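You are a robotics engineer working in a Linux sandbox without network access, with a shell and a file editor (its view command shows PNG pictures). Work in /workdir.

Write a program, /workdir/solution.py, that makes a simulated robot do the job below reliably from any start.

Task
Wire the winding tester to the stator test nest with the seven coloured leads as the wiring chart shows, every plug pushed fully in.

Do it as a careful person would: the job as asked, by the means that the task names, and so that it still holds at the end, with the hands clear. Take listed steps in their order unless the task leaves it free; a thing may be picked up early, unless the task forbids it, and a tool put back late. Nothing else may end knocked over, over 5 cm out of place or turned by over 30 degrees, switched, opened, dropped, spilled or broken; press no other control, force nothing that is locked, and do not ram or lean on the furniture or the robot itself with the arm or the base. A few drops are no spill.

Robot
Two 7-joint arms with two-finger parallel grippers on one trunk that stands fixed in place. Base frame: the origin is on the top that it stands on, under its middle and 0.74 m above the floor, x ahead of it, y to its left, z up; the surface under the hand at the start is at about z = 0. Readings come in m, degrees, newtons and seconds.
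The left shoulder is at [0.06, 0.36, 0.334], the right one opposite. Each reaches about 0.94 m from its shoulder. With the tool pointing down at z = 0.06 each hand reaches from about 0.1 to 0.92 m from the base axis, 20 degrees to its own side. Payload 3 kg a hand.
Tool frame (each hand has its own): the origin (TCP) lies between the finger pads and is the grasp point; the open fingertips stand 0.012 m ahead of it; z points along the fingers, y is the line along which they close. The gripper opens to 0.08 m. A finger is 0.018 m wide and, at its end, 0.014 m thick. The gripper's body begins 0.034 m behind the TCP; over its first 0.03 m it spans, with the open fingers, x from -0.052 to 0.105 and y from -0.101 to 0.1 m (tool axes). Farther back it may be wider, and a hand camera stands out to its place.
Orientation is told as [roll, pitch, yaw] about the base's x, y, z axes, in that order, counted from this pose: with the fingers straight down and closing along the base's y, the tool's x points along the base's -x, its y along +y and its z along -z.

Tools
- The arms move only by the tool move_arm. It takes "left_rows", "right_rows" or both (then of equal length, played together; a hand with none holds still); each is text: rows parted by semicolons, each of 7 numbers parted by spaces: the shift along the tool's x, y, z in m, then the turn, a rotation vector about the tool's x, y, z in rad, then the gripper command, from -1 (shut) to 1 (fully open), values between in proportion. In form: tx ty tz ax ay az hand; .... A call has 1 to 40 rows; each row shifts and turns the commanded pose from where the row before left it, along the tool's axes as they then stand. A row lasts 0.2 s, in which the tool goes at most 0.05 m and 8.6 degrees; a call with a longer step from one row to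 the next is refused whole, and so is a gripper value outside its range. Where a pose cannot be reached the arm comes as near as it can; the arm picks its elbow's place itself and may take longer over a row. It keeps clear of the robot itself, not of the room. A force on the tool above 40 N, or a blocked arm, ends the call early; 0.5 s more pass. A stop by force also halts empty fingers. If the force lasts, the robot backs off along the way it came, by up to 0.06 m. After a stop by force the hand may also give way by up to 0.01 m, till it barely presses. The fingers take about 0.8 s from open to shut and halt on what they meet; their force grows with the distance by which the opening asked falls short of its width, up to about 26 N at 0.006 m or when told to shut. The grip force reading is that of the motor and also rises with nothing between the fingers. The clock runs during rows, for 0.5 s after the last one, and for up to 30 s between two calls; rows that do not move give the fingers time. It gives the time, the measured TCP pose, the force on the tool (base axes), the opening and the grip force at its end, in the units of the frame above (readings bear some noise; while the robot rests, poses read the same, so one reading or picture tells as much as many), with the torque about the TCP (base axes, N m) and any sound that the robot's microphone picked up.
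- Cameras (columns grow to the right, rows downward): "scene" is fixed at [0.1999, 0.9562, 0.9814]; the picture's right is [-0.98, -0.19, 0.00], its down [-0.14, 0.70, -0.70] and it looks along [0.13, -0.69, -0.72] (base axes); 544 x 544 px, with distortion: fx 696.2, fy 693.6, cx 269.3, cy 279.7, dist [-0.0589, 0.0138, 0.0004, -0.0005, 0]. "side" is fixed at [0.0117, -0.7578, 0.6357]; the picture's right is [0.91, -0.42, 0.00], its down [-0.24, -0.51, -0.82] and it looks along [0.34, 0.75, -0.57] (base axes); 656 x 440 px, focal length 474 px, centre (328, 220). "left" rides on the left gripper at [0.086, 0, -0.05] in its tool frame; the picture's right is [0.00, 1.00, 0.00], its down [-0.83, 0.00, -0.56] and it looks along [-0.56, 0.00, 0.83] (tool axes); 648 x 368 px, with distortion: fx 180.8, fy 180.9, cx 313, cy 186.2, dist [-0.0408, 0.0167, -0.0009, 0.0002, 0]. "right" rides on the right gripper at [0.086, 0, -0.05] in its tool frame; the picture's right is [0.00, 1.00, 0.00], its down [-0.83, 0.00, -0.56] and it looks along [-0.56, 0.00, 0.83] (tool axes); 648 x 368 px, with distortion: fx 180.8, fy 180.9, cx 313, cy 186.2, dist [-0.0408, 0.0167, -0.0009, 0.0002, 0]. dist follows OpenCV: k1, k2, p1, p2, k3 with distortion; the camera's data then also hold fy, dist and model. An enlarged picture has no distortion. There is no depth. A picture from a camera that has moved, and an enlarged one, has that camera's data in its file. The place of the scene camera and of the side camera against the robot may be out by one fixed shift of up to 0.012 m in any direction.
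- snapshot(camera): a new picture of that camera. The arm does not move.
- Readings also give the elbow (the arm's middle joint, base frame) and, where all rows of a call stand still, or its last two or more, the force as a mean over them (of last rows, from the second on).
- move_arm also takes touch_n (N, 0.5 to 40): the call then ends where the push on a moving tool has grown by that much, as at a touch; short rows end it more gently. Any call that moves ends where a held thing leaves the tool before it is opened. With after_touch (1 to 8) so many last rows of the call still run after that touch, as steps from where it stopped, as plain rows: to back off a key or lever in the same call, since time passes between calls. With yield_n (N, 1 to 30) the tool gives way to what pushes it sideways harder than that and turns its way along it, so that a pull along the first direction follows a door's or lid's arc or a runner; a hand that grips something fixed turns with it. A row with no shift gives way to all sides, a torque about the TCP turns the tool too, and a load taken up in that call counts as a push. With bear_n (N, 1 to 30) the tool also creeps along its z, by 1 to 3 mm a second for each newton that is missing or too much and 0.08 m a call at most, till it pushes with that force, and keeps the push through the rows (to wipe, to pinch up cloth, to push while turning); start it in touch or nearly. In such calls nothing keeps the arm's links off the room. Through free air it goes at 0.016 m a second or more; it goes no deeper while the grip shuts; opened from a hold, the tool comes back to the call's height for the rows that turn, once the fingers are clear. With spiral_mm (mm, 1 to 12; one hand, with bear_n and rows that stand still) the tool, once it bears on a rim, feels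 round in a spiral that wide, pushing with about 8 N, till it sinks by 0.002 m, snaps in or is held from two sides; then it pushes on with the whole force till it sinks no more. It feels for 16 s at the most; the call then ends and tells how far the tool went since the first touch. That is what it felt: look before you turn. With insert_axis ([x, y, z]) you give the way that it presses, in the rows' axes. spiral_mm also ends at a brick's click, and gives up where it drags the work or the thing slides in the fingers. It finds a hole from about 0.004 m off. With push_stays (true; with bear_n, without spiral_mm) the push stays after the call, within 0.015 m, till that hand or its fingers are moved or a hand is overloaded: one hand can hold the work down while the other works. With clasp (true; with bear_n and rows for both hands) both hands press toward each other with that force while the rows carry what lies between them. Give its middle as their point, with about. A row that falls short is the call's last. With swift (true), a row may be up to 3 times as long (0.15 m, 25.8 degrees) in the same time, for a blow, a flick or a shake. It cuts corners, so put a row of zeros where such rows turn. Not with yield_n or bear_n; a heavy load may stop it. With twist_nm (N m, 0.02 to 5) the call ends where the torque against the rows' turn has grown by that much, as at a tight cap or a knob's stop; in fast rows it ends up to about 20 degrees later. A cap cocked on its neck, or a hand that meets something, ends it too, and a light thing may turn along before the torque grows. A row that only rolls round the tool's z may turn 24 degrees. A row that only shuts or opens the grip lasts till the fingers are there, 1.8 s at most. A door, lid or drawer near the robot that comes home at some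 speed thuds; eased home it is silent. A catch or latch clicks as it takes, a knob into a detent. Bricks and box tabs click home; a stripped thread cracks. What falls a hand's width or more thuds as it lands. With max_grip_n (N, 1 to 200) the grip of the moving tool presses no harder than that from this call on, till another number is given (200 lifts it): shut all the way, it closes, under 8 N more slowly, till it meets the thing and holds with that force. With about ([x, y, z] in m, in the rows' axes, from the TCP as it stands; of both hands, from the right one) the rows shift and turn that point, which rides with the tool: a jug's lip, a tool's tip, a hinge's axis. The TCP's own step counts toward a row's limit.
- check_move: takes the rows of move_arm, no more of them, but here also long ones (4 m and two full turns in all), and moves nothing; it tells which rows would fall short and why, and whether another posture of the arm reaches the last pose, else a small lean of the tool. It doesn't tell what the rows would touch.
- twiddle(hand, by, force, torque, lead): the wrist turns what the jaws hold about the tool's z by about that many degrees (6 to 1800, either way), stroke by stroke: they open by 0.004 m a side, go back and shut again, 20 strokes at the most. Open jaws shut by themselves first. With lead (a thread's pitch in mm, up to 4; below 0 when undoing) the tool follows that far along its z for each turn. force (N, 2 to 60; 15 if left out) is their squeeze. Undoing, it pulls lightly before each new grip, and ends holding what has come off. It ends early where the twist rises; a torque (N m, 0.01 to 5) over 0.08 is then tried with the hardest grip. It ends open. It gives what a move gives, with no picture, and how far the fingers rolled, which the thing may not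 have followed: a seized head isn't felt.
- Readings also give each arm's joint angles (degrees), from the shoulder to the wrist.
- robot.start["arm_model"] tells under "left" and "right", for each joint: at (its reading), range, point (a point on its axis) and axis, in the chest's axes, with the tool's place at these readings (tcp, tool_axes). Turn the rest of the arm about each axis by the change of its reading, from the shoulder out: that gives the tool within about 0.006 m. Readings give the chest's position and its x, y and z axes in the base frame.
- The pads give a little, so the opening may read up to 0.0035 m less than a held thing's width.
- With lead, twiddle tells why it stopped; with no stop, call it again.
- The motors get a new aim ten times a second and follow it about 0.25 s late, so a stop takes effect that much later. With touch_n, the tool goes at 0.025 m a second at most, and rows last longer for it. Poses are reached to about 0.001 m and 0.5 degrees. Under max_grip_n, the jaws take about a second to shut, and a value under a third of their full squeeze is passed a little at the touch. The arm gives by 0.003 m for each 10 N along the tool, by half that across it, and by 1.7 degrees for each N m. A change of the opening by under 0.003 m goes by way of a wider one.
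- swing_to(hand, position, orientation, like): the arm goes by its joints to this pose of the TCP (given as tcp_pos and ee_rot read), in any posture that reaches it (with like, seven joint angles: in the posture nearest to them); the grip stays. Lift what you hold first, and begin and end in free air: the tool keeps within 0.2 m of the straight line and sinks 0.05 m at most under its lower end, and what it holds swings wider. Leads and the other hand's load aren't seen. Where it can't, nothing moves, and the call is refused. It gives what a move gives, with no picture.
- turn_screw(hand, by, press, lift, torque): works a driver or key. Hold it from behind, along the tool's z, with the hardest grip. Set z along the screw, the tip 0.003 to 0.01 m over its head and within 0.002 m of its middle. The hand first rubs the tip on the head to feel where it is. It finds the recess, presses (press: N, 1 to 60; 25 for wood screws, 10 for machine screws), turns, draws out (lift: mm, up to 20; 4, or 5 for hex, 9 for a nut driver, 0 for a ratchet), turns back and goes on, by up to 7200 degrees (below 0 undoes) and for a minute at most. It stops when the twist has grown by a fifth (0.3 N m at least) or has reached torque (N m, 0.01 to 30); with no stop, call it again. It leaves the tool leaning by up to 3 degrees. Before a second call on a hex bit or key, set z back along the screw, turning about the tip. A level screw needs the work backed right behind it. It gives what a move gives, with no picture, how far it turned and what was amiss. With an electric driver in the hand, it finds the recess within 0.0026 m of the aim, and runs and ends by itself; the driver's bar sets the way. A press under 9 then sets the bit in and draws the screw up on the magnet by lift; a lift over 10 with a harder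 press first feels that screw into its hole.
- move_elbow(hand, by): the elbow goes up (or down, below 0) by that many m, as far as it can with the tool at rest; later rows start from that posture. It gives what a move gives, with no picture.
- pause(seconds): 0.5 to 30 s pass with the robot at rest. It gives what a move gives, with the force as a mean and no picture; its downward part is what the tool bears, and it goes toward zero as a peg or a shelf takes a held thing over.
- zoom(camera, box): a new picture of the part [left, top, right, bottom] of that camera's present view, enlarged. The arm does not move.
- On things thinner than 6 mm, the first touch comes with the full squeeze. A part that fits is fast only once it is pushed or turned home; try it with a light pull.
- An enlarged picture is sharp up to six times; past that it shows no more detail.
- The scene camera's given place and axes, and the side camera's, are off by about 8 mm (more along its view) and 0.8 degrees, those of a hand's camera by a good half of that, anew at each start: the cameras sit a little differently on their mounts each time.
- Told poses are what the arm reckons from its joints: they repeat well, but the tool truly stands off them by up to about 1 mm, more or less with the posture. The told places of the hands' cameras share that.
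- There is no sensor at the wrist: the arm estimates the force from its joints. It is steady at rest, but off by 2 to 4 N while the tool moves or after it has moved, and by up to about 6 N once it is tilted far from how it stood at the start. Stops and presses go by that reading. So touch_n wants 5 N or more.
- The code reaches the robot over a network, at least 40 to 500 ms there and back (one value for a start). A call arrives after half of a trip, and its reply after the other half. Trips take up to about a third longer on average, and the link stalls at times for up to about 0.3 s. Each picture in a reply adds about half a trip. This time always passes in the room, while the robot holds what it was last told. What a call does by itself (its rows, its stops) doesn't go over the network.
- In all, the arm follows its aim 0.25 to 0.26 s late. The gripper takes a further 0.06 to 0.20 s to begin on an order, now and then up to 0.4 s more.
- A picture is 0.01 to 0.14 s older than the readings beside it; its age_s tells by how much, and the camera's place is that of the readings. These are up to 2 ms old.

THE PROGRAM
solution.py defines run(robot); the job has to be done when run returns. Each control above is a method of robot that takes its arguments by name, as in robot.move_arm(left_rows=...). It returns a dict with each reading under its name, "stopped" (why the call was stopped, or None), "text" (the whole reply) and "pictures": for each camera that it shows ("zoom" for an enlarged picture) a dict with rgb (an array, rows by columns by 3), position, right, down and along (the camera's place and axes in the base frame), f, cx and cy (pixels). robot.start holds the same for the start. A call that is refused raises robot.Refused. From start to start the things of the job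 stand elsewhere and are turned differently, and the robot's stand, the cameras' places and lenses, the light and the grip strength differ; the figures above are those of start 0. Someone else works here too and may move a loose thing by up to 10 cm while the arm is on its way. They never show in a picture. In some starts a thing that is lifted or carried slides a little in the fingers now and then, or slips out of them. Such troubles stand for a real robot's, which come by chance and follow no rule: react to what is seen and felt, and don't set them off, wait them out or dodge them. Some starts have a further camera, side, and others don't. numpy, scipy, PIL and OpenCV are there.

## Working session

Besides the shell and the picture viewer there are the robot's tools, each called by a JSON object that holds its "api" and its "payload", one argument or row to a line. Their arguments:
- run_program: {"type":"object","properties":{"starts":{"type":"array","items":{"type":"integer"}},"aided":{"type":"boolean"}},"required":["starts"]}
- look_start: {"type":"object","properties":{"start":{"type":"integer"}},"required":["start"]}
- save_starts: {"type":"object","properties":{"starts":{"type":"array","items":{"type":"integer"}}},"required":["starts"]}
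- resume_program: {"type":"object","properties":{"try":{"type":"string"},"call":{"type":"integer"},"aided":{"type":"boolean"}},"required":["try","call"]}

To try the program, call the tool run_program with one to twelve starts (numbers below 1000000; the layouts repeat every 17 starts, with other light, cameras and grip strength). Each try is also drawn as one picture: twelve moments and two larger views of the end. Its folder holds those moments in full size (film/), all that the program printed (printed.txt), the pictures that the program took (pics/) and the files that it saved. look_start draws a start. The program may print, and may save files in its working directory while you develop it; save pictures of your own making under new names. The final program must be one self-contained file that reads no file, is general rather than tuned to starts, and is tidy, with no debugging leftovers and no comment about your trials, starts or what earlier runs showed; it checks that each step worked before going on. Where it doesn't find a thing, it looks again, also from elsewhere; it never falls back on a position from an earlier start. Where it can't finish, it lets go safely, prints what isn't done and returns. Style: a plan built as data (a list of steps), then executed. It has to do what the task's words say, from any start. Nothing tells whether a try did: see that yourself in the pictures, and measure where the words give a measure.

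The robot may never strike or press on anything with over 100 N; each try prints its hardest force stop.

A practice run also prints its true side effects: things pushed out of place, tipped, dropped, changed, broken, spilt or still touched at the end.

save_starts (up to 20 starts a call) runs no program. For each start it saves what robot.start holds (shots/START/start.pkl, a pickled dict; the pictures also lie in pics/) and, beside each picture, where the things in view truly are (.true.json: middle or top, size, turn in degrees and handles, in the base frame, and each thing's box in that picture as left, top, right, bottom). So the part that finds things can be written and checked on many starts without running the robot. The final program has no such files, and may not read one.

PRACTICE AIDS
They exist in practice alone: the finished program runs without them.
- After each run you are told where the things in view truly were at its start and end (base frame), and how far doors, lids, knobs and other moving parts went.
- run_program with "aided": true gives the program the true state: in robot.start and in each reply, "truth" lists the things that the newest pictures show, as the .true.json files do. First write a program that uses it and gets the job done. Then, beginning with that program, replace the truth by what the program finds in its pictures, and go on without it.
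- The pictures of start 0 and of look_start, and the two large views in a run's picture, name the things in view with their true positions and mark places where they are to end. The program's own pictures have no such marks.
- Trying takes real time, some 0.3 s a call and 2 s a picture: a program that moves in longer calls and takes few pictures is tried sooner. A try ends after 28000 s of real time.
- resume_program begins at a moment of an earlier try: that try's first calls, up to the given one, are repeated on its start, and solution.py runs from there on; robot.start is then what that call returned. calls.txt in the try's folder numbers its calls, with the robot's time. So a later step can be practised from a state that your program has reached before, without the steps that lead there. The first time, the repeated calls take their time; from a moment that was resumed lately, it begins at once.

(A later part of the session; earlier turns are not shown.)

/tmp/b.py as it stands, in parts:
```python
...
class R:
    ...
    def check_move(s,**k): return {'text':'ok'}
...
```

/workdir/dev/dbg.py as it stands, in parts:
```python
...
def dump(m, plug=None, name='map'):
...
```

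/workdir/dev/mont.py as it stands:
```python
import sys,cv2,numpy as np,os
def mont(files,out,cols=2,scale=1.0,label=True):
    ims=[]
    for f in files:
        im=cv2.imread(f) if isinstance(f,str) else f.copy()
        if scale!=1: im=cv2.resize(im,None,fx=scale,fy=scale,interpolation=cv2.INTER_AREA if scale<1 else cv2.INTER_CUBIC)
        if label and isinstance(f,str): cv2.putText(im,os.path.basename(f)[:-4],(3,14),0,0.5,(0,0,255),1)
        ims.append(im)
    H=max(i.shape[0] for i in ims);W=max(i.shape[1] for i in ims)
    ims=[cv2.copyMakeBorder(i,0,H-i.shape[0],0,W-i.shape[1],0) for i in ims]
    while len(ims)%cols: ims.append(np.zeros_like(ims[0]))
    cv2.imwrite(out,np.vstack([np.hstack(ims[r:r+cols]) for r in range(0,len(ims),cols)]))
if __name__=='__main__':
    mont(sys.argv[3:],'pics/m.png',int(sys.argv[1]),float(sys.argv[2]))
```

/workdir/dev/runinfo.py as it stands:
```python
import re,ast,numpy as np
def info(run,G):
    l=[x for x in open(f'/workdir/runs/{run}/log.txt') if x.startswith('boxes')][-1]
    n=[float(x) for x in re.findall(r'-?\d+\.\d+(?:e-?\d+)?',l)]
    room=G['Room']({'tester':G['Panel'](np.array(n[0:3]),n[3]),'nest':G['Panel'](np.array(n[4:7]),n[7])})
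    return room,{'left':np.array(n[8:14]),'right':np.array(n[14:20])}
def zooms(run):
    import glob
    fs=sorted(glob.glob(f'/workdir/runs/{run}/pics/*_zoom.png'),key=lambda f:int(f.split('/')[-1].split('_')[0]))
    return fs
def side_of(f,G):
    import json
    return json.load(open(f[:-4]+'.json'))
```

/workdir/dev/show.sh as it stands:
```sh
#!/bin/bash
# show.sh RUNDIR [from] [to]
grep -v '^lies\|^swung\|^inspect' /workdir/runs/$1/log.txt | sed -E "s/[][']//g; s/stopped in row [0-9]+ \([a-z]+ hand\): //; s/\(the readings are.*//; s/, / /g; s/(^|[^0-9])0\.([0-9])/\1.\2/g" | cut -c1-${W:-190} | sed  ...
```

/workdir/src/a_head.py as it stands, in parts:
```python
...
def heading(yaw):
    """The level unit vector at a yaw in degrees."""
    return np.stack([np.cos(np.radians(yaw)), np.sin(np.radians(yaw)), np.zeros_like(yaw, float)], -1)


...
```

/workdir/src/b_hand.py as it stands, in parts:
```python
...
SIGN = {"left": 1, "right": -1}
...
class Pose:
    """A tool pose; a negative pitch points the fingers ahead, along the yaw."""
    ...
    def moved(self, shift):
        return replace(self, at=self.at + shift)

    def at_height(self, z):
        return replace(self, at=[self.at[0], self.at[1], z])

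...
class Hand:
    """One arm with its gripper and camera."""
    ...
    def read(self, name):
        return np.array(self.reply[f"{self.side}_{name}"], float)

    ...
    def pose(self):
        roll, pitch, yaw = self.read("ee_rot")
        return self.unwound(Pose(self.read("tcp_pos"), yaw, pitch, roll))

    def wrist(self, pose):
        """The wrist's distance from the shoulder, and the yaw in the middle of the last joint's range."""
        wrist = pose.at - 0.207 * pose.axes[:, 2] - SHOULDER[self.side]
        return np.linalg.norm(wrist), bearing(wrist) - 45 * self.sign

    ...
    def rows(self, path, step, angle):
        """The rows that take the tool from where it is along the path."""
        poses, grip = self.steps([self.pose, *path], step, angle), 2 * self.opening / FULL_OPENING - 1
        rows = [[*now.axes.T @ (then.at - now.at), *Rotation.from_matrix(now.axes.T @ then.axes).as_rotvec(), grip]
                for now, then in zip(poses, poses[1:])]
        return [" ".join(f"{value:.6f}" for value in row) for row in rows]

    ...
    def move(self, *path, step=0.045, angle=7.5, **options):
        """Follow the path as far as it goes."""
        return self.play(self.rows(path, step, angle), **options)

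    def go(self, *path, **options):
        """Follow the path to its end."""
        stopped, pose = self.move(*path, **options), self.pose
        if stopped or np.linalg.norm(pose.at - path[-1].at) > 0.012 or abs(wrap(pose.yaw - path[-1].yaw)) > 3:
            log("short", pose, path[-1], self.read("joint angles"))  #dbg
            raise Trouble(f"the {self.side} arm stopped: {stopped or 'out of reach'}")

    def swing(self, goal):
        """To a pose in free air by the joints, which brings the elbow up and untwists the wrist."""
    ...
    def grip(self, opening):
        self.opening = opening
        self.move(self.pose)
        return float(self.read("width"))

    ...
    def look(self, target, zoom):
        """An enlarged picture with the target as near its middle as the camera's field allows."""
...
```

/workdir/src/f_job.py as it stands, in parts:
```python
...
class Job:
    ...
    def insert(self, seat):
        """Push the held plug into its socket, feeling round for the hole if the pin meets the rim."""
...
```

```bash
cd /workdir; cat > /tmp/scan.py <<'E'
import sys,ast,cv2,numpy as np,re; sys.path.insert(0,'/workdir/dev')
import runinfo
out=[]
for run in ['011_start%d'%s for s in (1,6,11,10,13,5)]:
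    fs=runinfo.zooms(run); ls=[ast.literal_eval(l) for l in open(f'/workdir/runs/{run}/looks.txt')]
    log=[l for l in open(f'/workdir/runs/{run}/log.txt')]
    runs=[];cur=None
    for l in log:
        if l.startswith('shift'): cur=l.split(')')[-1].split()
        if l.startswith('hover'): cur=['plug']
        if l.startswith('shed'): runs.append((cur,l.split()[1:]))
    sh=[(f,l) for f,l in zip(fs,ls) if l[0]=='shed']
    assert len(sh)==len(runs),(len(sh),len(runs))
    for side in ('left','right'):
        it=[(f,r) for (f,l),r in zip(sh,runs) if l[1]==side]
        if len(it)<3: continue
        ims=np.array([cv2.GaussianBlur(cv2.imread(f),(0,0),1.5) for f,_ in it]).astype(np.float32)
        med=np.median(ims,0); H,W=med.shape[:2]
        if run=='011_start10' : cv2.imwrite(f'/tmp/med_{side}.png',med)
        mask=np.zeros((H,W),np.uint8)
        for poly in ([(110,90),(160,90),(150,200),(90,200),(20,290),(0,290),(0,240),(80,140)],[(450,90),(510,90),(540,140),(620,200),(620,300),(520,190),(455,190)]):
            cv2.fillPoly(mask,[np.array(poly)],1)
        for (f,r),im in zip(it,ims):
            d=(np.abs(im-med).max(-1)>25)&(mask>0)
            d=cv2.morphologyEx(d.astype(np.uint8),cv2.MORPH_OPEN,np.ones((9,9),np.uint8))
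            out.append((d.sum(),f,r))
out.sort(key=lambda x:-x[0])
for o in out[:24]: print(o[0],o[1][14:],o[2])
print(len(out), sum(o[2][0][0]!='plug' and float(o[2][0][0])>0.05 for o in out))
open('/tmp/top.txt','w').write(' '.join(o[1] for o in out[:24]))
E
python3 /tmp/scan.py; python3 dev/mont.py 4 0.62 $(cat /tmp/top.txt)
```

```text
0 011_start1/pics/160_zoom.png (['0.062', '0', '52', 'False'], ['0', '0.0', '0.0'])
0 011_start1/pics/208_zoom.png (['0.014', '0', '0', 'False'], ['0', '0.0', '0.0'])
0 011_start1/pics/135_zoom.png (['0.062', '0', '0', 'True'], ['0', '0.0', '0.0'])
0 011_start1/pics/315_zoom.png (['0.062', '0', '-28', 'False'], ['0', '0.0', '0.0'])
0 011_start1/pics/574_zoom.png (['0.086', '0', '28', 'False'], ['0', '0.0', '0.0174'])
0 011_start6/pics/231_zoom.png (['0.062', '0', '52', 'False'], ['0', '0.0', '0.0'])
0 011_start6/pics/381_zoom.png (['0.086', '0', '0', 'False'], ['0', '0.0', '0.0196'])
0 011_start6/pics/646_zoom.png (['0.022', '0', '-28', 'False'], ['0', '0.0', '0.0'])
0 011_start6/pics/755_zoom.png (['0.014', '0', '0', 'False'], ['0', '0.0', '0.0'])
0 011_start6/pics/081_zoom.png (['0.022', '0', '0', 'True'], ['0', '0.0', '0.0'])
0 011_start6/pics/134_zoom.png (['0.094', '0', '-65', 'True'], ['0', '0.0', '0.0'])
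0 011_start6/pics/255_zoom.png (['0.062', '0', '-28', 'False'], ['0', '0.0', '0.0'])
0 011_start6/pics/802_zoom.png (['0.086', '0', '0', 'False'], ['0', '0.0', '0.0687'])
0 011_start11/pics/685_zoom.png (['0.062', '0', '0', 'False'], ['0', '0.0', '0.0'])
0 011_start10/pics/107_zoom.png (['0.014', '0', '0', 'True'], ['0', '0.0', '0.0'])
0 011_start10/pics/157_zoom.png (['0.062', '0', '52', 'False'], ['0', '0.0', '0.0'])
0 011_start10/pics/366_zoom.png (['0.158', '0', '-28', 'False'], ['0', '0.0', '0.0'])
0 011_start10/pics/447_zoom.png (['0.062', '0', '0', 'False'], ['0', '0.0', '0.0'])
0 011_start10/pics/495_zoom.png (['0.302', '0', '28', 'False'], ['0', '0.0', '0.0'])
0 011_start10/pics/518_zoom.png (['0.31', '0', '0', 'False'], ['0', '0.0', '0.015'])
0 011_start10/pics/703_zoom.png (['0.062', '0', '52', 'False'], ['0', '0.0', '0.0'])
0 011_start10/pics/813_zoom.png (['0.238', '0', '52', 'False'], ['0', '0.0', '0.0'])
0 011_start10/pics/1022_zoom.png (['0.094', '0', '0', 'False'], ['0', '0.0', '0.0185'])
0 011_start10/pics/1123_zoom.png (['0.078', '0', '-28', 'False'], ['0', '0.0', '0.0416'])
638 199[ WARN:0@1.629] global loadsave.cpp:1063 imwrite_ Unsupported depth image for selected encoder is fallbacked to CV_8U.
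/tmp/scan.py:27: RuntimeWarning: overflow encountered in scalar negative
  out.sort(key=lambda x:-x[0])
```

View /workdir/pics/m.png

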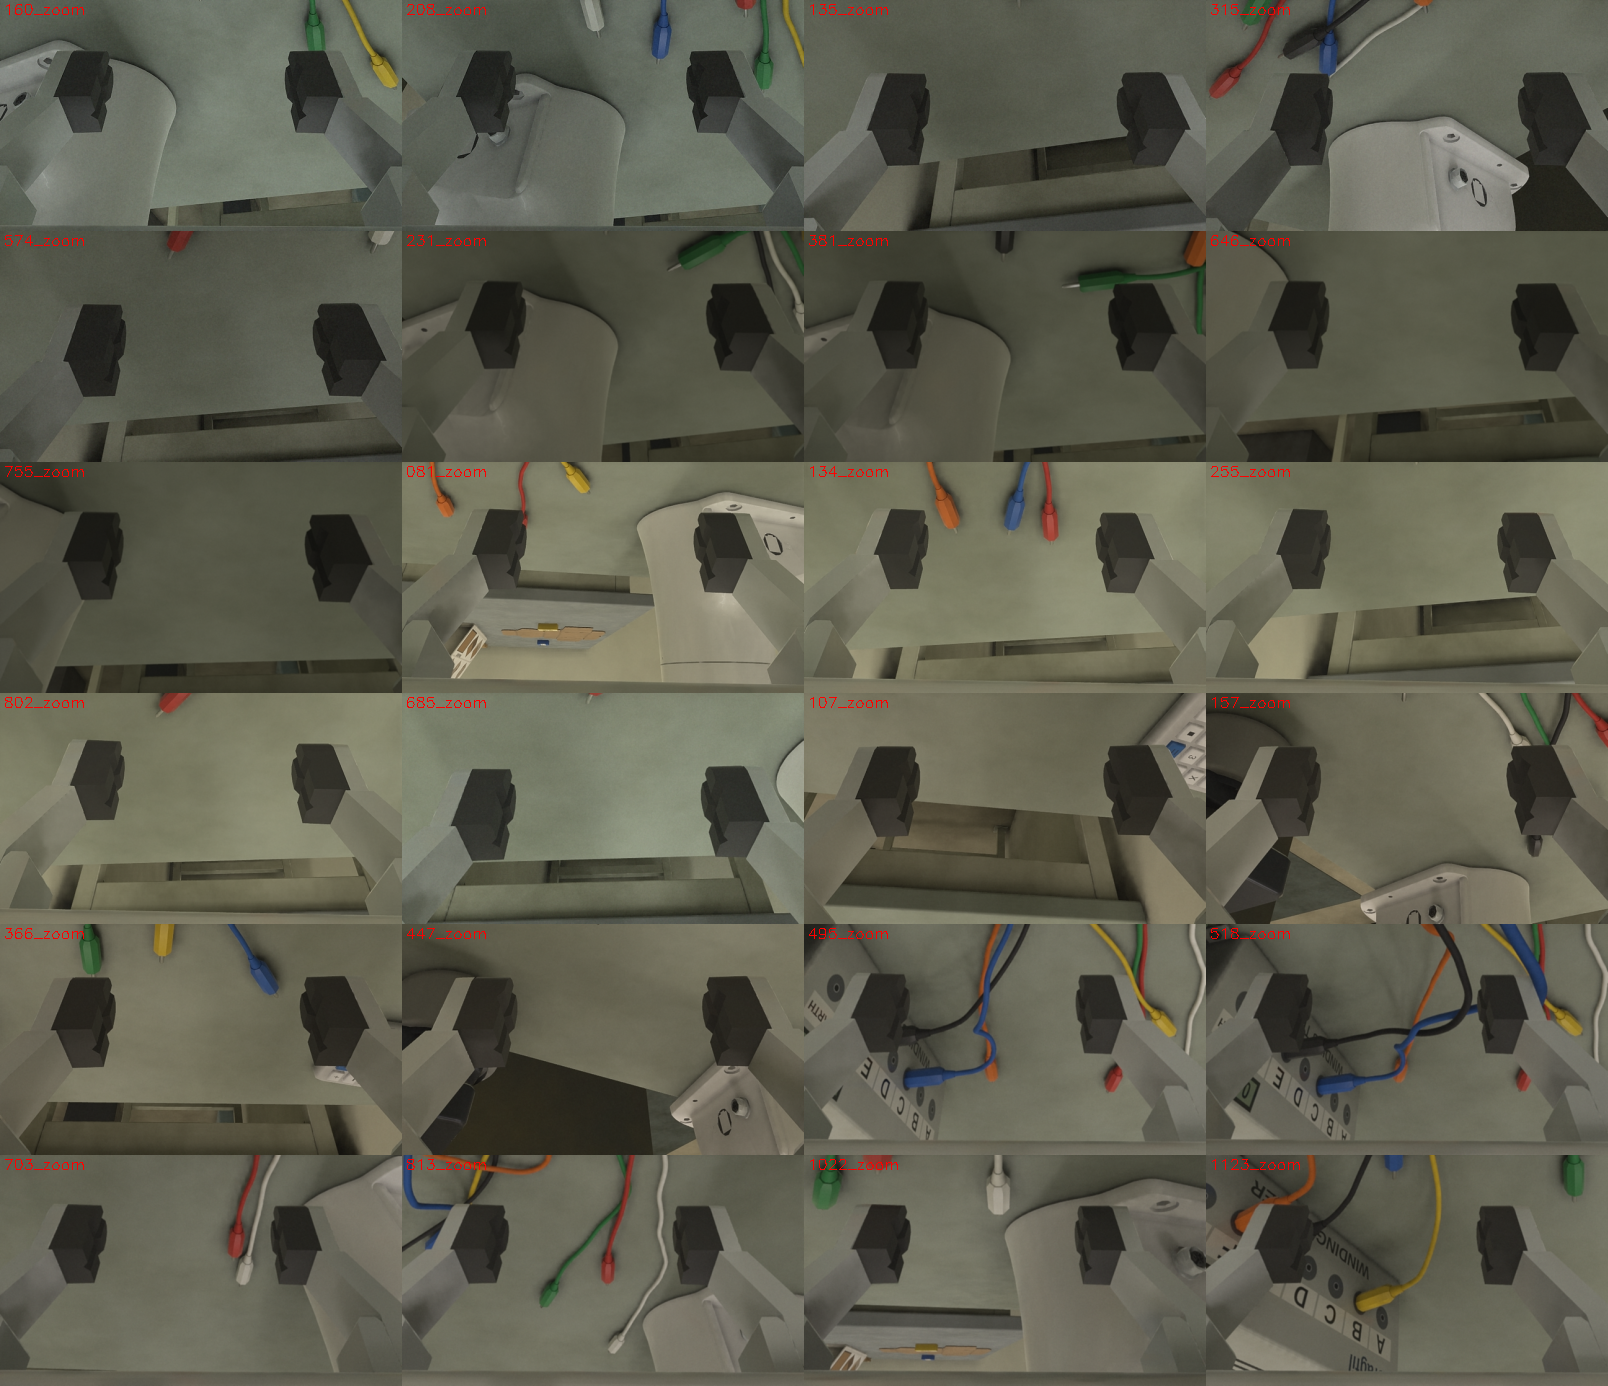

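```bash
cd /workdir; sed -i 's/out.append((d.sum(),f,r))/out.append((int(d.sum()),f,r))/' /tmp/scan.py; python3 /tmp/scan.py 2>/dev/null | cut -c1-110; python3 dev/mont.py 4 0.62 $(cut -d' ' -f1-15 /tmp/top.txt) runs/011_start10/pics/518_zoom.png
```

```text
10073 011_start13/pics/1263_zoom.png (['0.15', '0', '-65', 'False'], ['1', '1.0', '0.1476'])
8662 011_start13/pics/1749_zoom.png (['0.006', '0', '0', 'False'], ['0', '0.0', '0.0'])
8538 011_start13/pics/1175_zoom.png (['0.014', '0', '0', 'False'], ['0', '0.0', '0.0'])
8404 011_start10/pics/1194_zoom.png (['0.278', '0', '0', 'False'], ['0', '0.0', '0.0112'])
8318 011_start6/pics/280_zoom.png (['0.022', '0', '0', 'True'], ['0', '0.0', '0.0'])
7554 011_start13/pics/1131_zoom.png (['0.014', '0', '-28', 'False'], ['0', '0.0', '0.0'])
7506 011_start13/pics/564_zoom.png (['0.014', '0', '0', 'False'], ['0', '0.0', '0.0'])
6286 011_start13/pics/3661_zoom.png (['0.022', '0', '28', 'False'], ['0', '0.0', '0.0'])
5815 011_start13/pics/609_zoom.png (['0.014', '0', '0', 'False'], ['0', '0.0', '0.0'])
5753 011_start13/pics/1546_zoom.png (['0.014', '0', '0', 'False'], ['0', '0.0', '0.0'])
5716 011_start1/pics/184_zoom.png (['0.022', '0', '0', 'False'], ['0', '0.0', '0.0'])
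5686 011_start13/pics/3684_zoom.png (['0.022', '0', '0', 'False'], ['0', '0.0', '0.0'])
5664 011_start13/pics/1198_zoom.png (['0.014', '0', '-28', 'False'], ['0', '0.0', '0.0'])
5488 011_start5/pics/2125_zoom.png (['0.014', '180', '0', 'False'], ['0', '0.0', '0.0'])
5487 011_start11/pics/317_zoom.png (['0.014', '180', '28', 'False'], ['0', '0.0', '0.0195'])
5015 011_start13/pics/1501_zoom.png (['0.014', '0', '0', 'False'], ['0', '0.0', '0.0'])
4938 011_start13/pics/587_zoom.png (['0.022', '0', '0', 'False'], ['0', '0.0', '0.0'])
4237 011_start5/pics/073_zoom.png (['0.014', '180', '0', 'True'], ['0', '0.0', '0.0'])
4027 011_start13/pics/3707_zoom.png (['0.062', '0', '0', 'False'], ['0', '0.0', '0.0'])
3707 011_start11/pics/269_zoom.png (['0.07', '0', '0', 'False'], ['0', '0.0', '0.0392'])
3670 011_start5/pics/850_zoom.png (['0.022', '0', '0', 'False'], ['0', '0.0', '0.0'])
3651 011_start10/pics/342_zoom.png (['0.15', '0', '-28', 'False'], ['0', '0.0', '0.0'])
3515 011_start5/pics/1672_zoom.png (['0.014', '0', '0', 'False'], ['0', '0.0', '0.0'])
3340 011_start10/pics/1942_zoom.png (['0.07', '0', '0', 'False'], ['0', '0.0', '0.0089'])
638 199
```

View /workdir/pics/m.png

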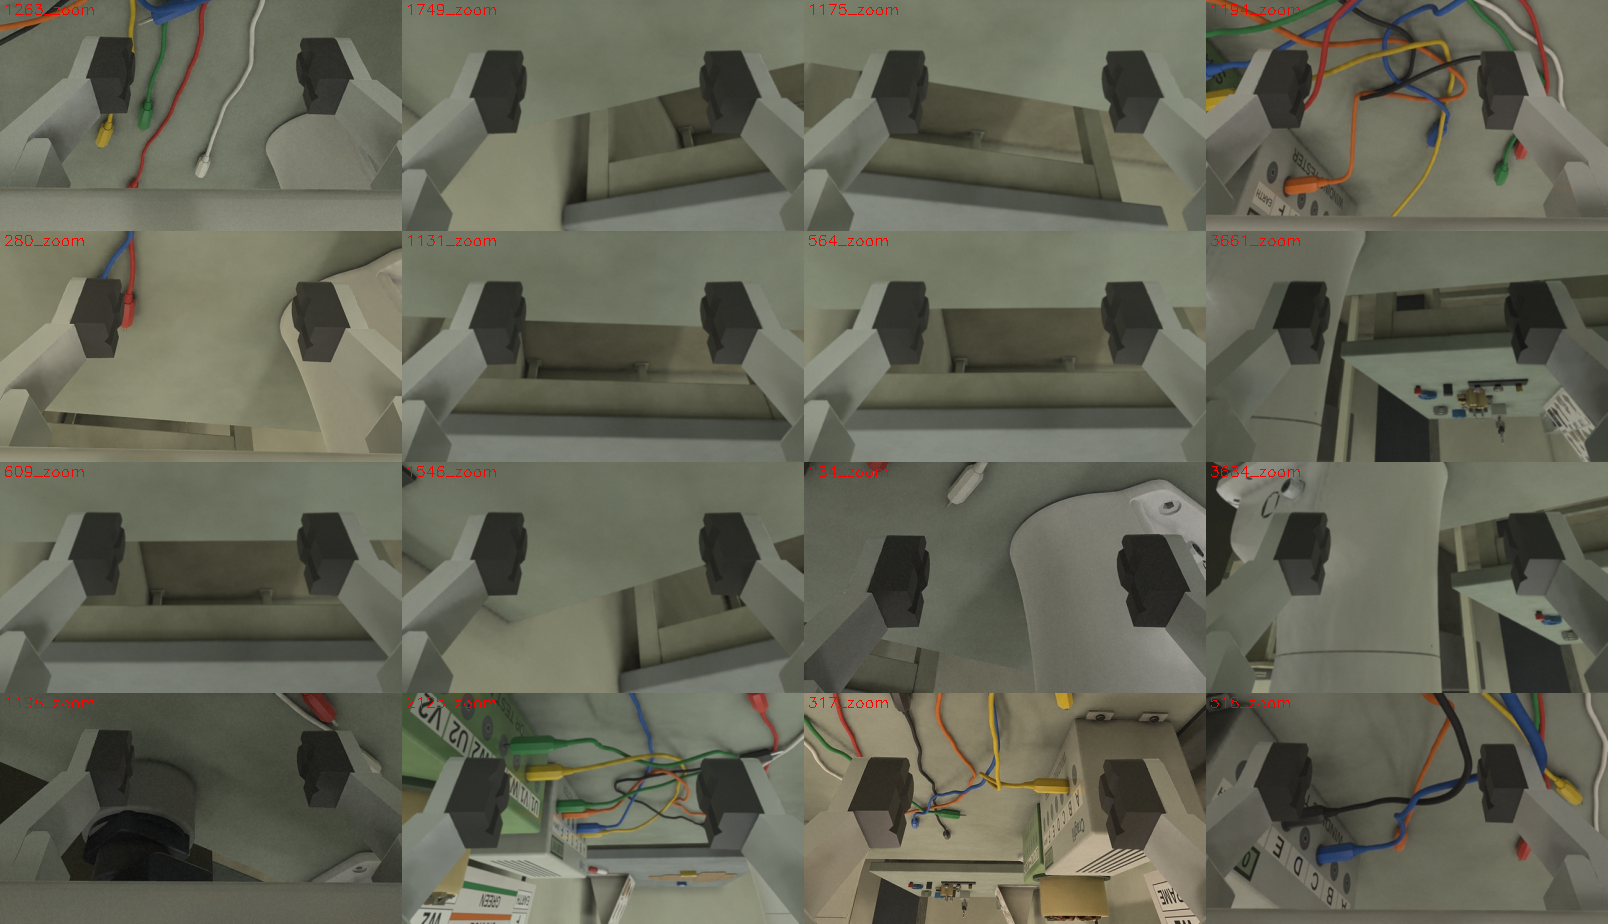

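```bash
cd /workdir; dev/show.sh 011_start5 1 9000 | grep -n '^== black\|^shift\|^lay\|^TROUBLE\|^shed 1\|^shed -1' | grep -A2 '== black' | grep -B14 -A8 -m1 'black [0-9.]*  map' | cut -c1-180; for r in 6 11; do dev/show.sh 011_start$r | grep -B5 '^TROUBLE' | grep -v '^shed\|^release\|^push\|^held' | cut -c1-160; done
```

```text
1584:== black 9172.7 Plug(.2289 .2236 y140.6 s.89) 54 map_748.jpg
1585:shift right Pose(.2883 .134 .0132 y68.6 p.0 r.0) .118 0 0 False
1588:lay .033 .3252 .2595 .0 88.4 Pose(.3241 .2195 .133 y88.4 p.0 r.0) Pose(.3219 .1416 .026 y88.4 p.0 r.0)
--
1591:== black 9220.4 Plug(.3146 .2476 y117.9 s.97) 62 map_751.jpg
1592:shift right Pose(.3249 .2282 .0132 y117.9 p.0 r.0) .022 0 0 False
1595:lay .031 .193 .1999 .0 108.0 Pose(.1998 .179 .088 y108.0 p-.1 r.0) Pose(.1998 .179 .026 y108.0 p-.1 r.0)
1597:== black 9262.0 Plug(.1894 .211 y112.4 s1.00) 61 map_754.jpg
1598:shift right Pose(.1978 .1906 .0132 y140.4 p.0 r.0) .022 0 28 False
1601:lay .015 .1929 .1799 .0 100.4 Pose(.1969 .1583 .088 y100.4 p.0 r.0) Pose(.1969 .1583 .026 y100.4 p.0 r.0)
1603:== black 9297.2 Plug(.1866 .1997 y109.2 s.99) 53 map_757.jpg
1604:shift right Pose(.2072 .1329 .0132 y97.2 p.0 r.0) .07 0 0 False
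1607:lay .006 .181 .22 .0 107.3 Pose(.1929 .1818 .088 y107.3 p.0 r.0) Pose(.2019 .1531 .026 y107.3 p.0 r.0)
--
1610:== black 9339.1  map_760.jpg
1611:TROUBLE the black lead is not in view
1612:== black 9345.0 Plug(.4359 -.4833 y-74.5 s.78) 66 map_761.jpg
1613:shift left Pose(.3106 -.3272 .0152 y-22.5 p-16.0 r.0) .214 0 28 False
1616:lay .219 .175 -.152 .0 -112.3 Pose(.1902 -.115 .2041 y-112.3 p.0 r.0) Pose(.2406 .008 .026 y-112.3 p.0 r.0)
1618:== black 9393.1 Plug(.4705 .0833 y-103.7 s.99) 14 map_764.jpg
1619:shift left Pose(.4851 .1435 .0152 y-38.7 p-16.0 r.0) .062 0 65 False
1621:TROUBLE the left arm stopped: out of reach
1622:== black 9405.1 Plug(.4383 .0749 y87.4 s.71) 29 map_765.jpg
== spread blue 124.7 Plug(.3795 .2494 y91.8 s.99) Plug(.443 -.318 y-80.7 s.99) 2 map_005.jpg
shift right Pose(.3814 .1874 .0152 y26.8 p-16.0 r.0) .062 0 -65 True
cable .0005 .0065 .7614
cable grip .0 .0002 .0003 .0019
TROUBLE the fingers missed the blue lead
--
gaps nest {black: .5}
== blue 670.8 Plug(.3017 -.1842 y-83.1 s1.00) 66 Plug(.3067 .3747 y71.8 s.99) 66 map_042.jpg
shift right Pose(.3023 .3614 .0152 y71.8 p-16.0 r.0) .014 0 0 False
cable .0 .002 .994
TROUBLE the fingers came down on something
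== blue 697.3 Plug(.3067 .3744 y71.8 s.99) 66 Plug(.3015 -.1847 y-83.6 s.99) 66 map_045.jpg
shift right Pose(.3024 .3611 .0152 y71.8 p-16.0 r.0) .014 0 0 False
cable .0 .002 .994
TROUBLE the fingers came down on something
== blue 723.4 Plug(.3016 -.1844 y-82.8 s.99) 66 Plug(.3071 .3749 y71.9 s.99) 66 map_048.jpg
shift right Pose(.3002 .354 .0152 y71.9 p-16.0 r.0) .022 0 0 False
cable .0 .002 .994
TROUBLE the fingers came down on something
== blue 749.9 Plug(.307 .3756 y72.3 s.99) 66 Plug(.3012 -.1851 y-83.7 s.99) 66 map_051.jpg
shift right Pose(.3003 .3546 .0152 y72.3 p-16.0 r.0) .022 0 0 False
cable .0 .002 .994
TROUBLE the fingers came down on something
order yellow green blue orange black red white map_001.jpg
== spread yellow 81.5 Plug(.4283 .2239 y71.8 s.96) Plug(.4246 -.3432 y-90.2 s.95) 2 map_002.jpg
shift left Pose(.4265 .2182 .0152 y251.8 p-16.0 r.0) .006 180 0 False
cable .0 .02 .94
cable grip .0 .0004 .0002 .0007
TROUBLE the fingers missed the yellow lead
== spread yellow 117.8 Plug(.4283 .2241 y72.0 s.96) Plug(.425 -.3432 y-91.2 s.94) 2 map_005.jpg
shift left Pose(.4264 .2184 .0152 y252.0 p-16.0 r.0) .006 180 0 False
cable .0 .0215 .9355
cable grip .0 .0002 -.0004 .0007
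TROUBLE the fingers missed the yellow lead
--
cable grip .0121 .0006 .0002 -.0001
lay .08 .2158 .0402 .0 -199.8 Pose(.229 .0355 .088 y-19.8 p-16.0 r.0) Pose(.229 .0355 .026 y-19.8 p-16.0 r.0)
swing refused
short Pose(.2303 .0353 .1989 y-19.9 p-16.0 r.0) Pose(.3366 .1187 .3189 y.0 p20.0 r.0) 65.1 2.8 9.7 137.3 154.7 -33.1 -104.7
TROUBLE the left arm stopped: out of reach
--
shift left Pose(.4817 .2386 .0152 y318.3 p-16.0 r.0) .086 180 52 False
cable -.0035 .002 .4504
cable grip .0065 -.0006 -.001 .0016
lay .05 .3839 .3601 .0 -271.7 Pose(.3828 .3202 .101 y-91.7 p.0 r.0) Pose(.3814 .2742 .026 y-91.7 p.0 r.0)
short Pose(.4782 .2386 .0244 y-41.7 p-16.1 r-.3) Pose(.3828 .3202 .101 y-91.7 p.0 r.0) 32.3 25.3 -6.8 140.4 99.0 7.5 -113.3
TROUBLE the left arm stopped: the held thing left the tool; the commanded pose is now the measured one
--
shift left Pose(.1613 -.1799 .0132 y-74.8 p.0 r.0) .062 0 0 False
cable -.0005 .002 .5619
cable grip .0022 -.0002 -.0005 .0
lay .009 .1677 -.2398 .0 -94.8 Pose(.1711 -.1999 .088 y-94.8 p.0 r.0) Pose(.1729 -.178 .026 y-94.8 p.0 r.0)
TROUBLE the white lead does not come to lie where its plug can be gripped
```

```bash
cd /workdir; dev/show.sh 011_start5 1 9000 | sed -n '1604,1612p;1622,1650p' | grep -v '^cable\|^cannot' | cut -c1-150; python3 - <<'E'
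import sys,ast; sys.path.insert(0,'/workdir/dev')
import runinfo
run='011_start5'
fs=runinfo.zooms(run); ls=[ast.literal_eval(l) for l in open(f'/workdir/runs/{run}/looks.txt')]
k=[i for i,l in enumerate(ls) if l[0]=='shed' and abs(l[2][0]-0.2019)<0.003 and abs(l[2][1]-0.1531)<0.003][-1]
print(*fs[k:k+3]); open('/tmp/top.txt','w').write(' '.join(fs[k-1:k+3]))
E
python3 dev/mont.py 3 0.8 $(cat /tmp/top.txt) runs/011_start6/close_044.jpg
```

```text
shift right Pose(.2072 .1329 .0132 y97.2 p.0 r.0) .07 0 0 False
lay .006 .181 .22 .0 107.3 Pose(.1929 .1818 .088 y107.3 p.0 r.0) Pose(.2019 .1531 .026 y107.3 p.0 r.0)
shed 0 1.0 .054
shed 1 .0 .0402
== black 9339.1  map_760.jpg
TROUBLE the black lead is not in view
== black 9345.0 Plug(.4359 -.4833 y-74.5 s.78) 66 map_761.jpg
== black 9405.1 Plug(.4383 .0749 y87.4 s.71) 29 map_765.jpg
short Pose(.3154 .6174 .4468 y.4 p.9 r2.0) Pose(.32 .62 .42 y.0 p.0 r.0) 32.7 -66.1 -45.5 131.8 -43.8 102.9 -.3
TROUBLE the left arm stopped: out of reach
== white 9418.1 None 61 map_766.jpg
shift left Pose(.2164 -.3325 .0152 y-150.2 p-16.0 r.0) .11 0 0 False
lay .029 .2152 -.3401 .0 -140.3 Pose(.246 -.3146 .125 y-140.3 p.0 r.0) Pose(.2999 -.2699 .026 y-140.3 p.0 r.0)
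shed 0 .0 .0
== white 9456.5 Plug(.1716 -.2985 y132.7 s.97) 64 map_769.jpg
shift left Pose(.2147 -.3429 .0152 y175.7 p-16.0 r.0) .062 0 28 False
short Pose(.2011 -.3648 .1878 y-184.4 p-16.1 r.4) Pose(.2013 -.364 .135 y175.7 p-16.0 r.0) 39.1 66.5 64.4 67.9 -41.4 76.5 -90.1
TROUBLE the left arm stopped: out of reach
== white 9478.2 Plug(.1719 -.2972 y132.7 s.99) 64 map_770.jpg
shift left Pose(.2151 -.3415 .0152 y193.7 p-16.0 r.0) .062 0 52 False
short Pose(.1986 -.3617 .1891 y-166.4 p-16.1 r.2) Pose(.1997 -.3612 .135 y193.7 p-16.0 r.0) 33.5 66.9 68.4 76.0 -46.1 70.0 -69.3
TROUBLE the left arm stopped: out of reach
== white 9500.3 Plug(.1715 -.2975 y132.1 s.98) 65 map_771.jpg
shift left Pose(.2282 -.3493 .0152 y193.1 p-16.0 r.0) .078 0 28 False
lay .034 .1913 -.3201 .0 -166.9 Pose(.2303 -.311 .093 y-166.9 p.0 r.0) Pose(.2673 -.3024 .026 y-166.9 p.0 r.0)
shed 0 .0 .0
/workdir/runs/011_start5/pics/5879_zoom.png /workdir/runs/011_start5/pics/5884_zoom.png /workdir/runs/011_start5/pics/5887_zoom.png
```

View /workdir/pics/m.png

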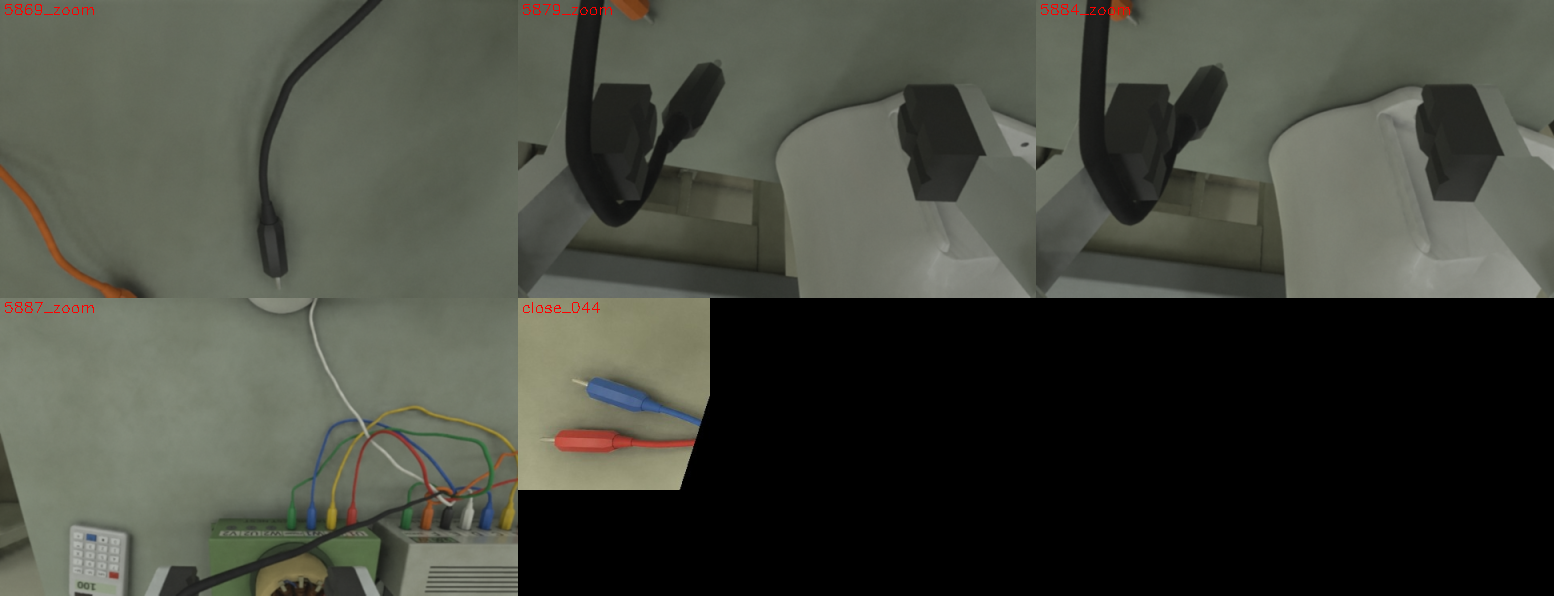

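```bash
cd /workdir; awk '$2>353 && $2<394' runs/011_start10/calls.txt | tr '\n' ';'; cat dev/exp2.py | head -30; cat dev/build.sh; grep -B3 -h '^shed 0 1.0' runs/011_start*/log.txt | grep -v '^lay' | cut -c1-70 | tr '\n' ';'; echo; grep -h '^shed' runs/011_start*/log.txt | cut -d' ' -f2 | sort | uniq -c
```

```text
231 354.4 s swing_to;232 354.4 s zoom;233 356.8 s swing_to;234 356.9 s zoom;235 358.6 s move_arm;236 360.8 s move_arm;237 360.8 s check_move;238 365.8 s move_arm;239 365.8 s zoom;240 366.9 s move_arm;241 366.9 s zoom;242 367.8 s move_arm;243 368.7 s move_arm;244 370.5 s move_arm;245 371.4 s move_arm;246 371.8 s check_move;247 379.5 s move_arm;248 386.5 s move_arm;249 387.8 s move_arm;250 389.4 s move_arm;251 389.4 s zoom;252 390.7 s move_arm;253 393.1 s swing_to;254 393.2 s zoom;
LOG = open('log.txt', 'w')
def log(*a):
    print(*[np.round(x, 4).tolist() if isinstance(x, np.ndarray) else x for x in a], file=LOG, flush=True)
def run(robot):
    H = {s: Hand(robot, s) for s in SIGN}
    L, R = H['left'], H['right']
    R.go(Pose([0.30, -0.62, 0.42], 0, 0))
    L.go(Pose([0.33, 0.1, 0.31], 0, 20))
    n = 0
    for yaw in (-90, -45, 90):
        for y in (-0.5, -0.42, -0.34, -0.26, -0.18, -0.1, 0.0, 0.1, 0.2, 0.3, 0.4, 0.5):
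            out = []
            for x in (0.14, 0.18, 0.22, 0.26, 0.30, 0.34, 0.40):
                g = Pose([x, y, 0.015], yaw, -17)
                rows = L.rows([g.at_height(0.2), g], 9, 999)
                rows = L.rows([g.at_height(0.2), g], 0.1, 20)
                r = robot.check_move(left_rows=';'.join(a for a, _ in rows))
                t = r['text']
                if n < 3 or (yaw, y, x) in ((-90, -0.34, 0.18), (-90, 0.3, 0.22), (-90, 0.0, 0.14), (-90, 0.0, 0.3)): log(yaw, y, x, {k: v for k, v in r.items() if k != 'pictures'})
                n += 1
                out.append((t, strain('left', g)))
            log(yaw, y, [(len(t), round(s, 1)) for t, s in out])
            log('   ', '|'.join(t.replace('\n', ' ')[-110:] for t, s in out), ) if 0 else None
            import pickle; pickle.dump(out, open(f'o_{yaw}_{y}.pkl', 'wb'))
#!/bin/bash
# build.sh [final]
cd /workdir
if [ "$1" = final ]; then cat src/*.py | grep -v '#dbg$' > solution.py; else cat src/*.py dev/dbg.py > solution.py; fi
python3 -m py_compile solution.py && wc -l solution.py
cable 0.0005 0.005 0.6266;cable grip 0.0024 [0.0005, -0.0001, 0.0002];shed 0 1.0 0.08;--;cable 0.002 0.008 0.5872;cable grip 0.0023 [0.0001, 0.0002, -0.0004];shed 0 1.0 0.054;
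      3 -1
    630 0
      5 1
```

```bash
cd /workdir; cat > dev/exp3.py <<'E'
def hands(robot):
    for s in SIGN:
        robot.start["pictures"][s] = robot.snapshot(camera=s)["pictures"][s]
    return {s: Hand(robot, s) for s in SIGN}
def shot(h, name):
    v = h.look(h.pose.at, 2.2)
    cv2.imwrite(name + '.jpg', np.clip(v.rgb[:, :, ::-1] * 1.4, 0, 255).astype(np.uint8))
    log(name, h.pose, h.read('width'), h.read('ft_force'))
def run(robot):
    H = hands(robot); L, R = H['left'], H['right']
    if robot.start['time_s'] > 100:
        h = R; h.opening = 0
        shot(h, 'a0')
        h.go(h.pose.at_height(0.07), Pose([.1824, .1945, .1421], 119.7), step=0.022, angle=6, touch_n=12); shot(h, 'a1')
        h.go(Pose([.21, .147, .084], 119.7), step=0.012, touch_n=12); shot(h, 'a2')
        h.go(Pose([.2369, .099, .026], 119.7), step=0.012, touch_n=12); shot(h, 'a3')
        h.grip(0.056); shot(h, 'a4')
        h.move(h.pose.at_height(0.06), step=0.025); shot(h, 'a5')
        h.move(h.pose.at_height(0.13), step=0.025); shot(h, 'a6')
        return
    def first_short(h, *path):
        t = robot.check_move(**{f"{h.side}_rows": ";".join(h.rows(path, 9, 999))})["text"]
        return t[:260].replace("\n", " ")
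    L.go(Pose([0.32, 0.62, 0.42]))
    R.go(Pose([0.45, -0.37, 0.25], 0, -16))
    for el in (0, -0.08, -0.08):
        if el: R.reply = robot.move_elbow(hand='right', by=el)
        log('elbow', R.read('elbow'), R.read('joint angles'))
        for z, p in ((0.057, -16), (0.088, -16), (0.15, -16), (0.088, 0)):
            xs = 0.42 - 0.01 * np.arange(16)
            log(z, p, first_short(R, *[Pose([x, -0.37, z], 0, p) for x in xs]))
    R.swing(Pose([0.45, -0.37, 0.25], 0, -16))
    for x in (0.41, 0.40, 0.39, 0.38, 0.37, 0.36, 0.35, 0.40, 0.43):
        R.move(Pose([x, -0.37, 0.22], 0, -16), step=0.01)
        log(x, R.pose, R.wrist(R.pose), R.read('joint angles'), R.read('ft_force'))
    R.swing(Pose([0.33, 0.1, 0.3], 0, 0))
    import pickle; out = []
    for yaw in (0, 45, 90, 135, 180):
        for z in (0.015, 0.135, 0.22):
            for p in (0, -16):
                for ang in (-90, -60, -30, 0):
                    ds = 0.33 - 0.01 * np.arange(22)
                    poses = [Pose(np.array([0.06, 0.36, z]) + d * heading(ang), yaw, p) for d in ds]
                    if ang == -90: poses = [q.moved([0.08, 0, 0]) for q in poses]
                    t = robot.check_move(right_rows=";".join(R.rows(poses, 9, 999)))["text"]
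                    out.append((yaw, z, p, ang, [q.at for q in poses], t))
    pickle.dump(out, open('probe.pkl', 'wb'))
E
cat src/a_head.py src/b_hand.py dev/dbg.py dev/exp3.py > solution.py; python3 -m py_compile solution.py
```

```text
(no output)
```

{"api": "resume_program", "payload": {
  "try": "011_start10",
  "call": 245
}}

```text
start 10: the program crashed; ended at 372 s after 3 calls; force stops 0; side effects: green test lead is still touched; blue test lead is still touched; picture: runs/012_start10/film.png
truly, at the start (base frame, m): white test lead middle [0.197, 0.156, 0.003]; white plug middle [0.182, 0.425, 0.006], turned 174.0 degrees; white plug middle [0.213, -0.114, 0.006], turned 119.0 degrees; red test lead middle [0.239, 0.133, 0.005]; red plug middle [0.256, 0.4, 0.006], turned 169.0 degrees; red plug middle [0.277, -0.133, 0.006], turned 11.0 degrees; green test lead middle [0.25, 0.057, 0.004]; green plug middle [0.269, 0.327, 0.006], turned 180.0 degrees; green plug middle [0.241, -0.211, 0.006], turned 5.0 degrees; black test lead middle [0.435, 0.206, 0.003]; black plug middle [0.449, 0.476, 0.006], turned 171.0 degrees; black plug middle [0.421, -0.063, 0.006], turned 130.0 degrees; yellow test lead middle [0.317, 0.04, 0.003]; yellow plug middle [0.329, 0.31, 0.006], turned 174.0 degrees; yellow plug middle [0.307, -0.23, 0.006], turned 171.0 degrees; orange test lead middle [0.366, 0.159, 0.003]
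truly, at the end (base frame, m): white test lead middle [0.199, 0.156, 0.003]; white plug middle [0.182, 0.426, 0.006], turned 175.0 degrees; white plug middle [0.213, -0.114, 0.006], turned 119.0 degrees; red test lead middle [0.241, 0.134, 0.004]; red plug middle [0.263, 0.399, 0.006], turned -155.0 degrees; red plug middle [0.282, -0.131, 0.006], turned -138.0 degrees; green test lead middle [0.255, 0.059, 0.005]; green plug middle [0.269, 0.324, 0.007], turned 170.0 degrees; green plug middle [0.24, -0.207, 0.006], turned -3.0 degrees; black test lead middle [0.321, 0.034, 0.018]; black plug middle [0.433, 0.208, 0.045], turned -90.0 degrees; black plug middle [0.433, -0.136, 0.045], turned -90.0 degrees; yellow test lead middle [0.3, 0.044, 0.003]; yellow plug middle [0.208, 0.29, 0.007], turned -65.0 degrees; yellow plug middle [0.303, -0.219, 0.006], turned 45.0 degrees; orange test lead middle [0.32, 0.208, 0.004]
Traceback (most recent call last):
  File "solution.py", line 443, in run
    shot(h, 'a0')
    ~~~~^^^^^^^^^
  File "solution.py", line 438, in shot
    log(name, h.pose, h.read('width'), h.read('ft_force'))
    ~~~^^^^^^^^^^^^^^^^^^^^^^^^^^^^^^^^^^^^^^^^^^^^^^^^^^^
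  File "solution.py", line 400, in log
    print(*[_f(x) for x in a], file=_LOG, flush=True)
            ~~^^^
  File "solution.py", line 394, in _f
    if isinstance(x, Plug): return 'Plug(%s y%.1f s%.2f)' % (_f(x.face[:2]), x.yaw, x.score)
                     ^^^^
NameError: name 'Plug' is not defined
```

{"api": "run_program", "payload": {
  "starts": [5]
}}

```text
start 5: the program crashed; ended at 6 s after 4 calls; force stops 0; side effects: none; picture: runs/013_start5/film.png
truly, at the start (base frame, m): white test lead middle [0.18, -0.281, 0.003]; white plug middle [0.221, -0.016, 0.006], turned -52.0 degrees; white plug middle [0.18, -0.55, 0.006], turned 180.0 degrees; red test lead middle [0.175, -0.06, 0.003]; red plug middle [0.115, 0.203, 0.006], turned 79.0 degrees; red plug middle [0.24, -0.323, 0.006], turned 130.0 degrees; green test lead middle [0.378, -0.314, 0.003]; green plug middle [0.413, -0.046, 0.006], turned 101.0 degrees; green plug middle [0.346, -0.582, 0.006], turned 4.0 degrees; black test lead middle [0.26, -0.16, 0.003]; black plug middle [0.211, 0.106, 0.006], turned -167.0 degrees; black plug middle [0.307, -0.425, 0.006], turned 48.0 degrees; yellow test lead middle [0.35, -0.101, 0.003]; yellow plug middle [0.29, 0.163, 0.006], turned -173.0 degrees; yellow plug middle [0.427, -0.359, 0.006], turned -167.0 degrees; orange test lead middle [0.362, -0.108, 0.004]
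truly, at the end (base frame, m): white test lead middle [0.18, -0.281, 0.003]; white plug middle [0.221, -0.016, 0.006], turned -52.0 degrees; white plug middle [0.18, -0.55, 0.006], turned 180.0 degrees; red test lead middle [0.175, -0.06, 0.003]; red plug middle [0.115, 0.203, 0.006], turned 79.0 degrees; red plug middle [0.24, -0.323, 0.006], turned 130.0 degrees; green test lead middle [0.378, -0.314, 0.003]; green plug middle [0.413, -0.046, 0.006], turned 101.0 degrees; green plug middle [0.346, -0.582, 0.006], turned 4.0 degrees; black test lead middle [0.26, -0.16, 0.003]; black plug middle [0.211, 0.106, 0.006], turned -167.0 degrees; black plug middle [0.307, -0.425, 0.006], turned 48.0 degrees; yellow test lead middle [0.35, -0.101, 0.003]; yellow plug middle [0.29, 0.163, 0.006], turned -173.0 degrees; yellow plug middle [0.427, -0.359, 0.006], turned -167.0 degrees; orange test lead middle [0.362, -0.108, 0.004]
Traceback (most recent call last):
  File "solution.py", line 458, in run
    log('elbow', R.read('elbow'), R.read('joint angles'))
    ~~~^^^^^^^^^^^^^^^^^^^^^^^^^^^^^^^^^^^^^^^^^^^^^^^^^^
  File "solution.py", line 400, in log
    print(*[_f(x) for x in a], file=_LOG, flush=True)
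            ~~^^^
  File "solution.py", line 394, in _f
    if isinstance(x, Plug): return 'Plug(%s y%.1f s%.2f)' % (_f(x.face[:2]), x.yaw, x.score)
                     ^^^^
NameError: name 'Plug' is not defined
```

```bash
cd /workdir; cat src/a_head.py src/b_hand.py src/c_room.py src/d_map.py dev/dbg.py dev/exp3.py > solution.py; python3 -m py_compile solution.py
```

```text
(no output)
```

{"api": "resume_program", "payload": {
  "try": "011_start10",
  "call": 245
}}

```text
start 10: the program ran to its end; ended at 391 s after 15 calls; force stops 0; side effects: blue test lead is still touched; picture: runs/014_start10/film.png
truly, at the start (base frame, m): white test lead middle [0.197, 0.156, 0.003]; white plug middle [0.182, 0.425, 0.006], turned 174.0 degrees; white plug middle [0.213, -0.114, 0.006], turned 119.0 degrees; red test lead middle [0.239, 0.133, 0.005]; red plug middle [0.256, 0.4, 0.006], turned 169.0 degrees; red plug middle [0.277, -0.133, 0.006], turned 11.0 degrees; green test lead middle [0.25, 0.057, 0.004]; green plug middle [0.269, 0.327, 0.006], turned 180.0 degrees; green plug middle [0.241, -0.211, 0.006], turned 5.0 degrees; black test lead middle [0.435, 0.206, 0.003]; black plug middle [0.449, 0.476, 0.006], turned 171.0 degrees; black plug middle [0.421, -0.063, 0.006], turned 130.0 degrees; yellow test lead middle [0.317, 0.04, 0.003]; yellow plug middle [0.329, 0.31, 0.006], turned 174.0 degrees; yellow plug middle [0.307, -0.23, 0.006], turned 171.0 degrees; orange test lead middle [0.366, 0.159, 0.003]
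truly, at the end (base frame, m): white test lead middle [0.195, 0.155, 0.003]; white plug middle [0.182, 0.425, 0.006], turned 71.0 degrees; white plug middle [0.213, -0.114, 0.006], turned 32.0 degrees; red test lead middle [0.241, 0.133, 0.004]; red plug middle [0.263, 0.399, 0.006], turned -126.0 degrees; red plug middle [0.282, -0.131, 0.006], turned -119.0 degrees; green test lead middle [0.239, 0.021, 0.005]; green plug middle [0.241, 0.288, 0.006], turned 145.0 degrees; black test lead middle [0.32, 0.04, 0.022]; black plug middle [0.433, 0.208, 0.045], turned -90.0 degrees; black plug middle [0.433, -0.136, 0.045], turned -90.0 degrees; yellow test lead middle [0.29, 0.039, 0.003]; yellow plug middle [0.214, 0.295, 0.007], turned -65.0 degrees; orange test lead middle [0.326, 0.189, 0.009]; orange plug middle [0.371, 0.45, 0.006], turned 176.0 degrees; orange plug middle [0.187, -0.015, 0.007], turned -72.0 degrees
```

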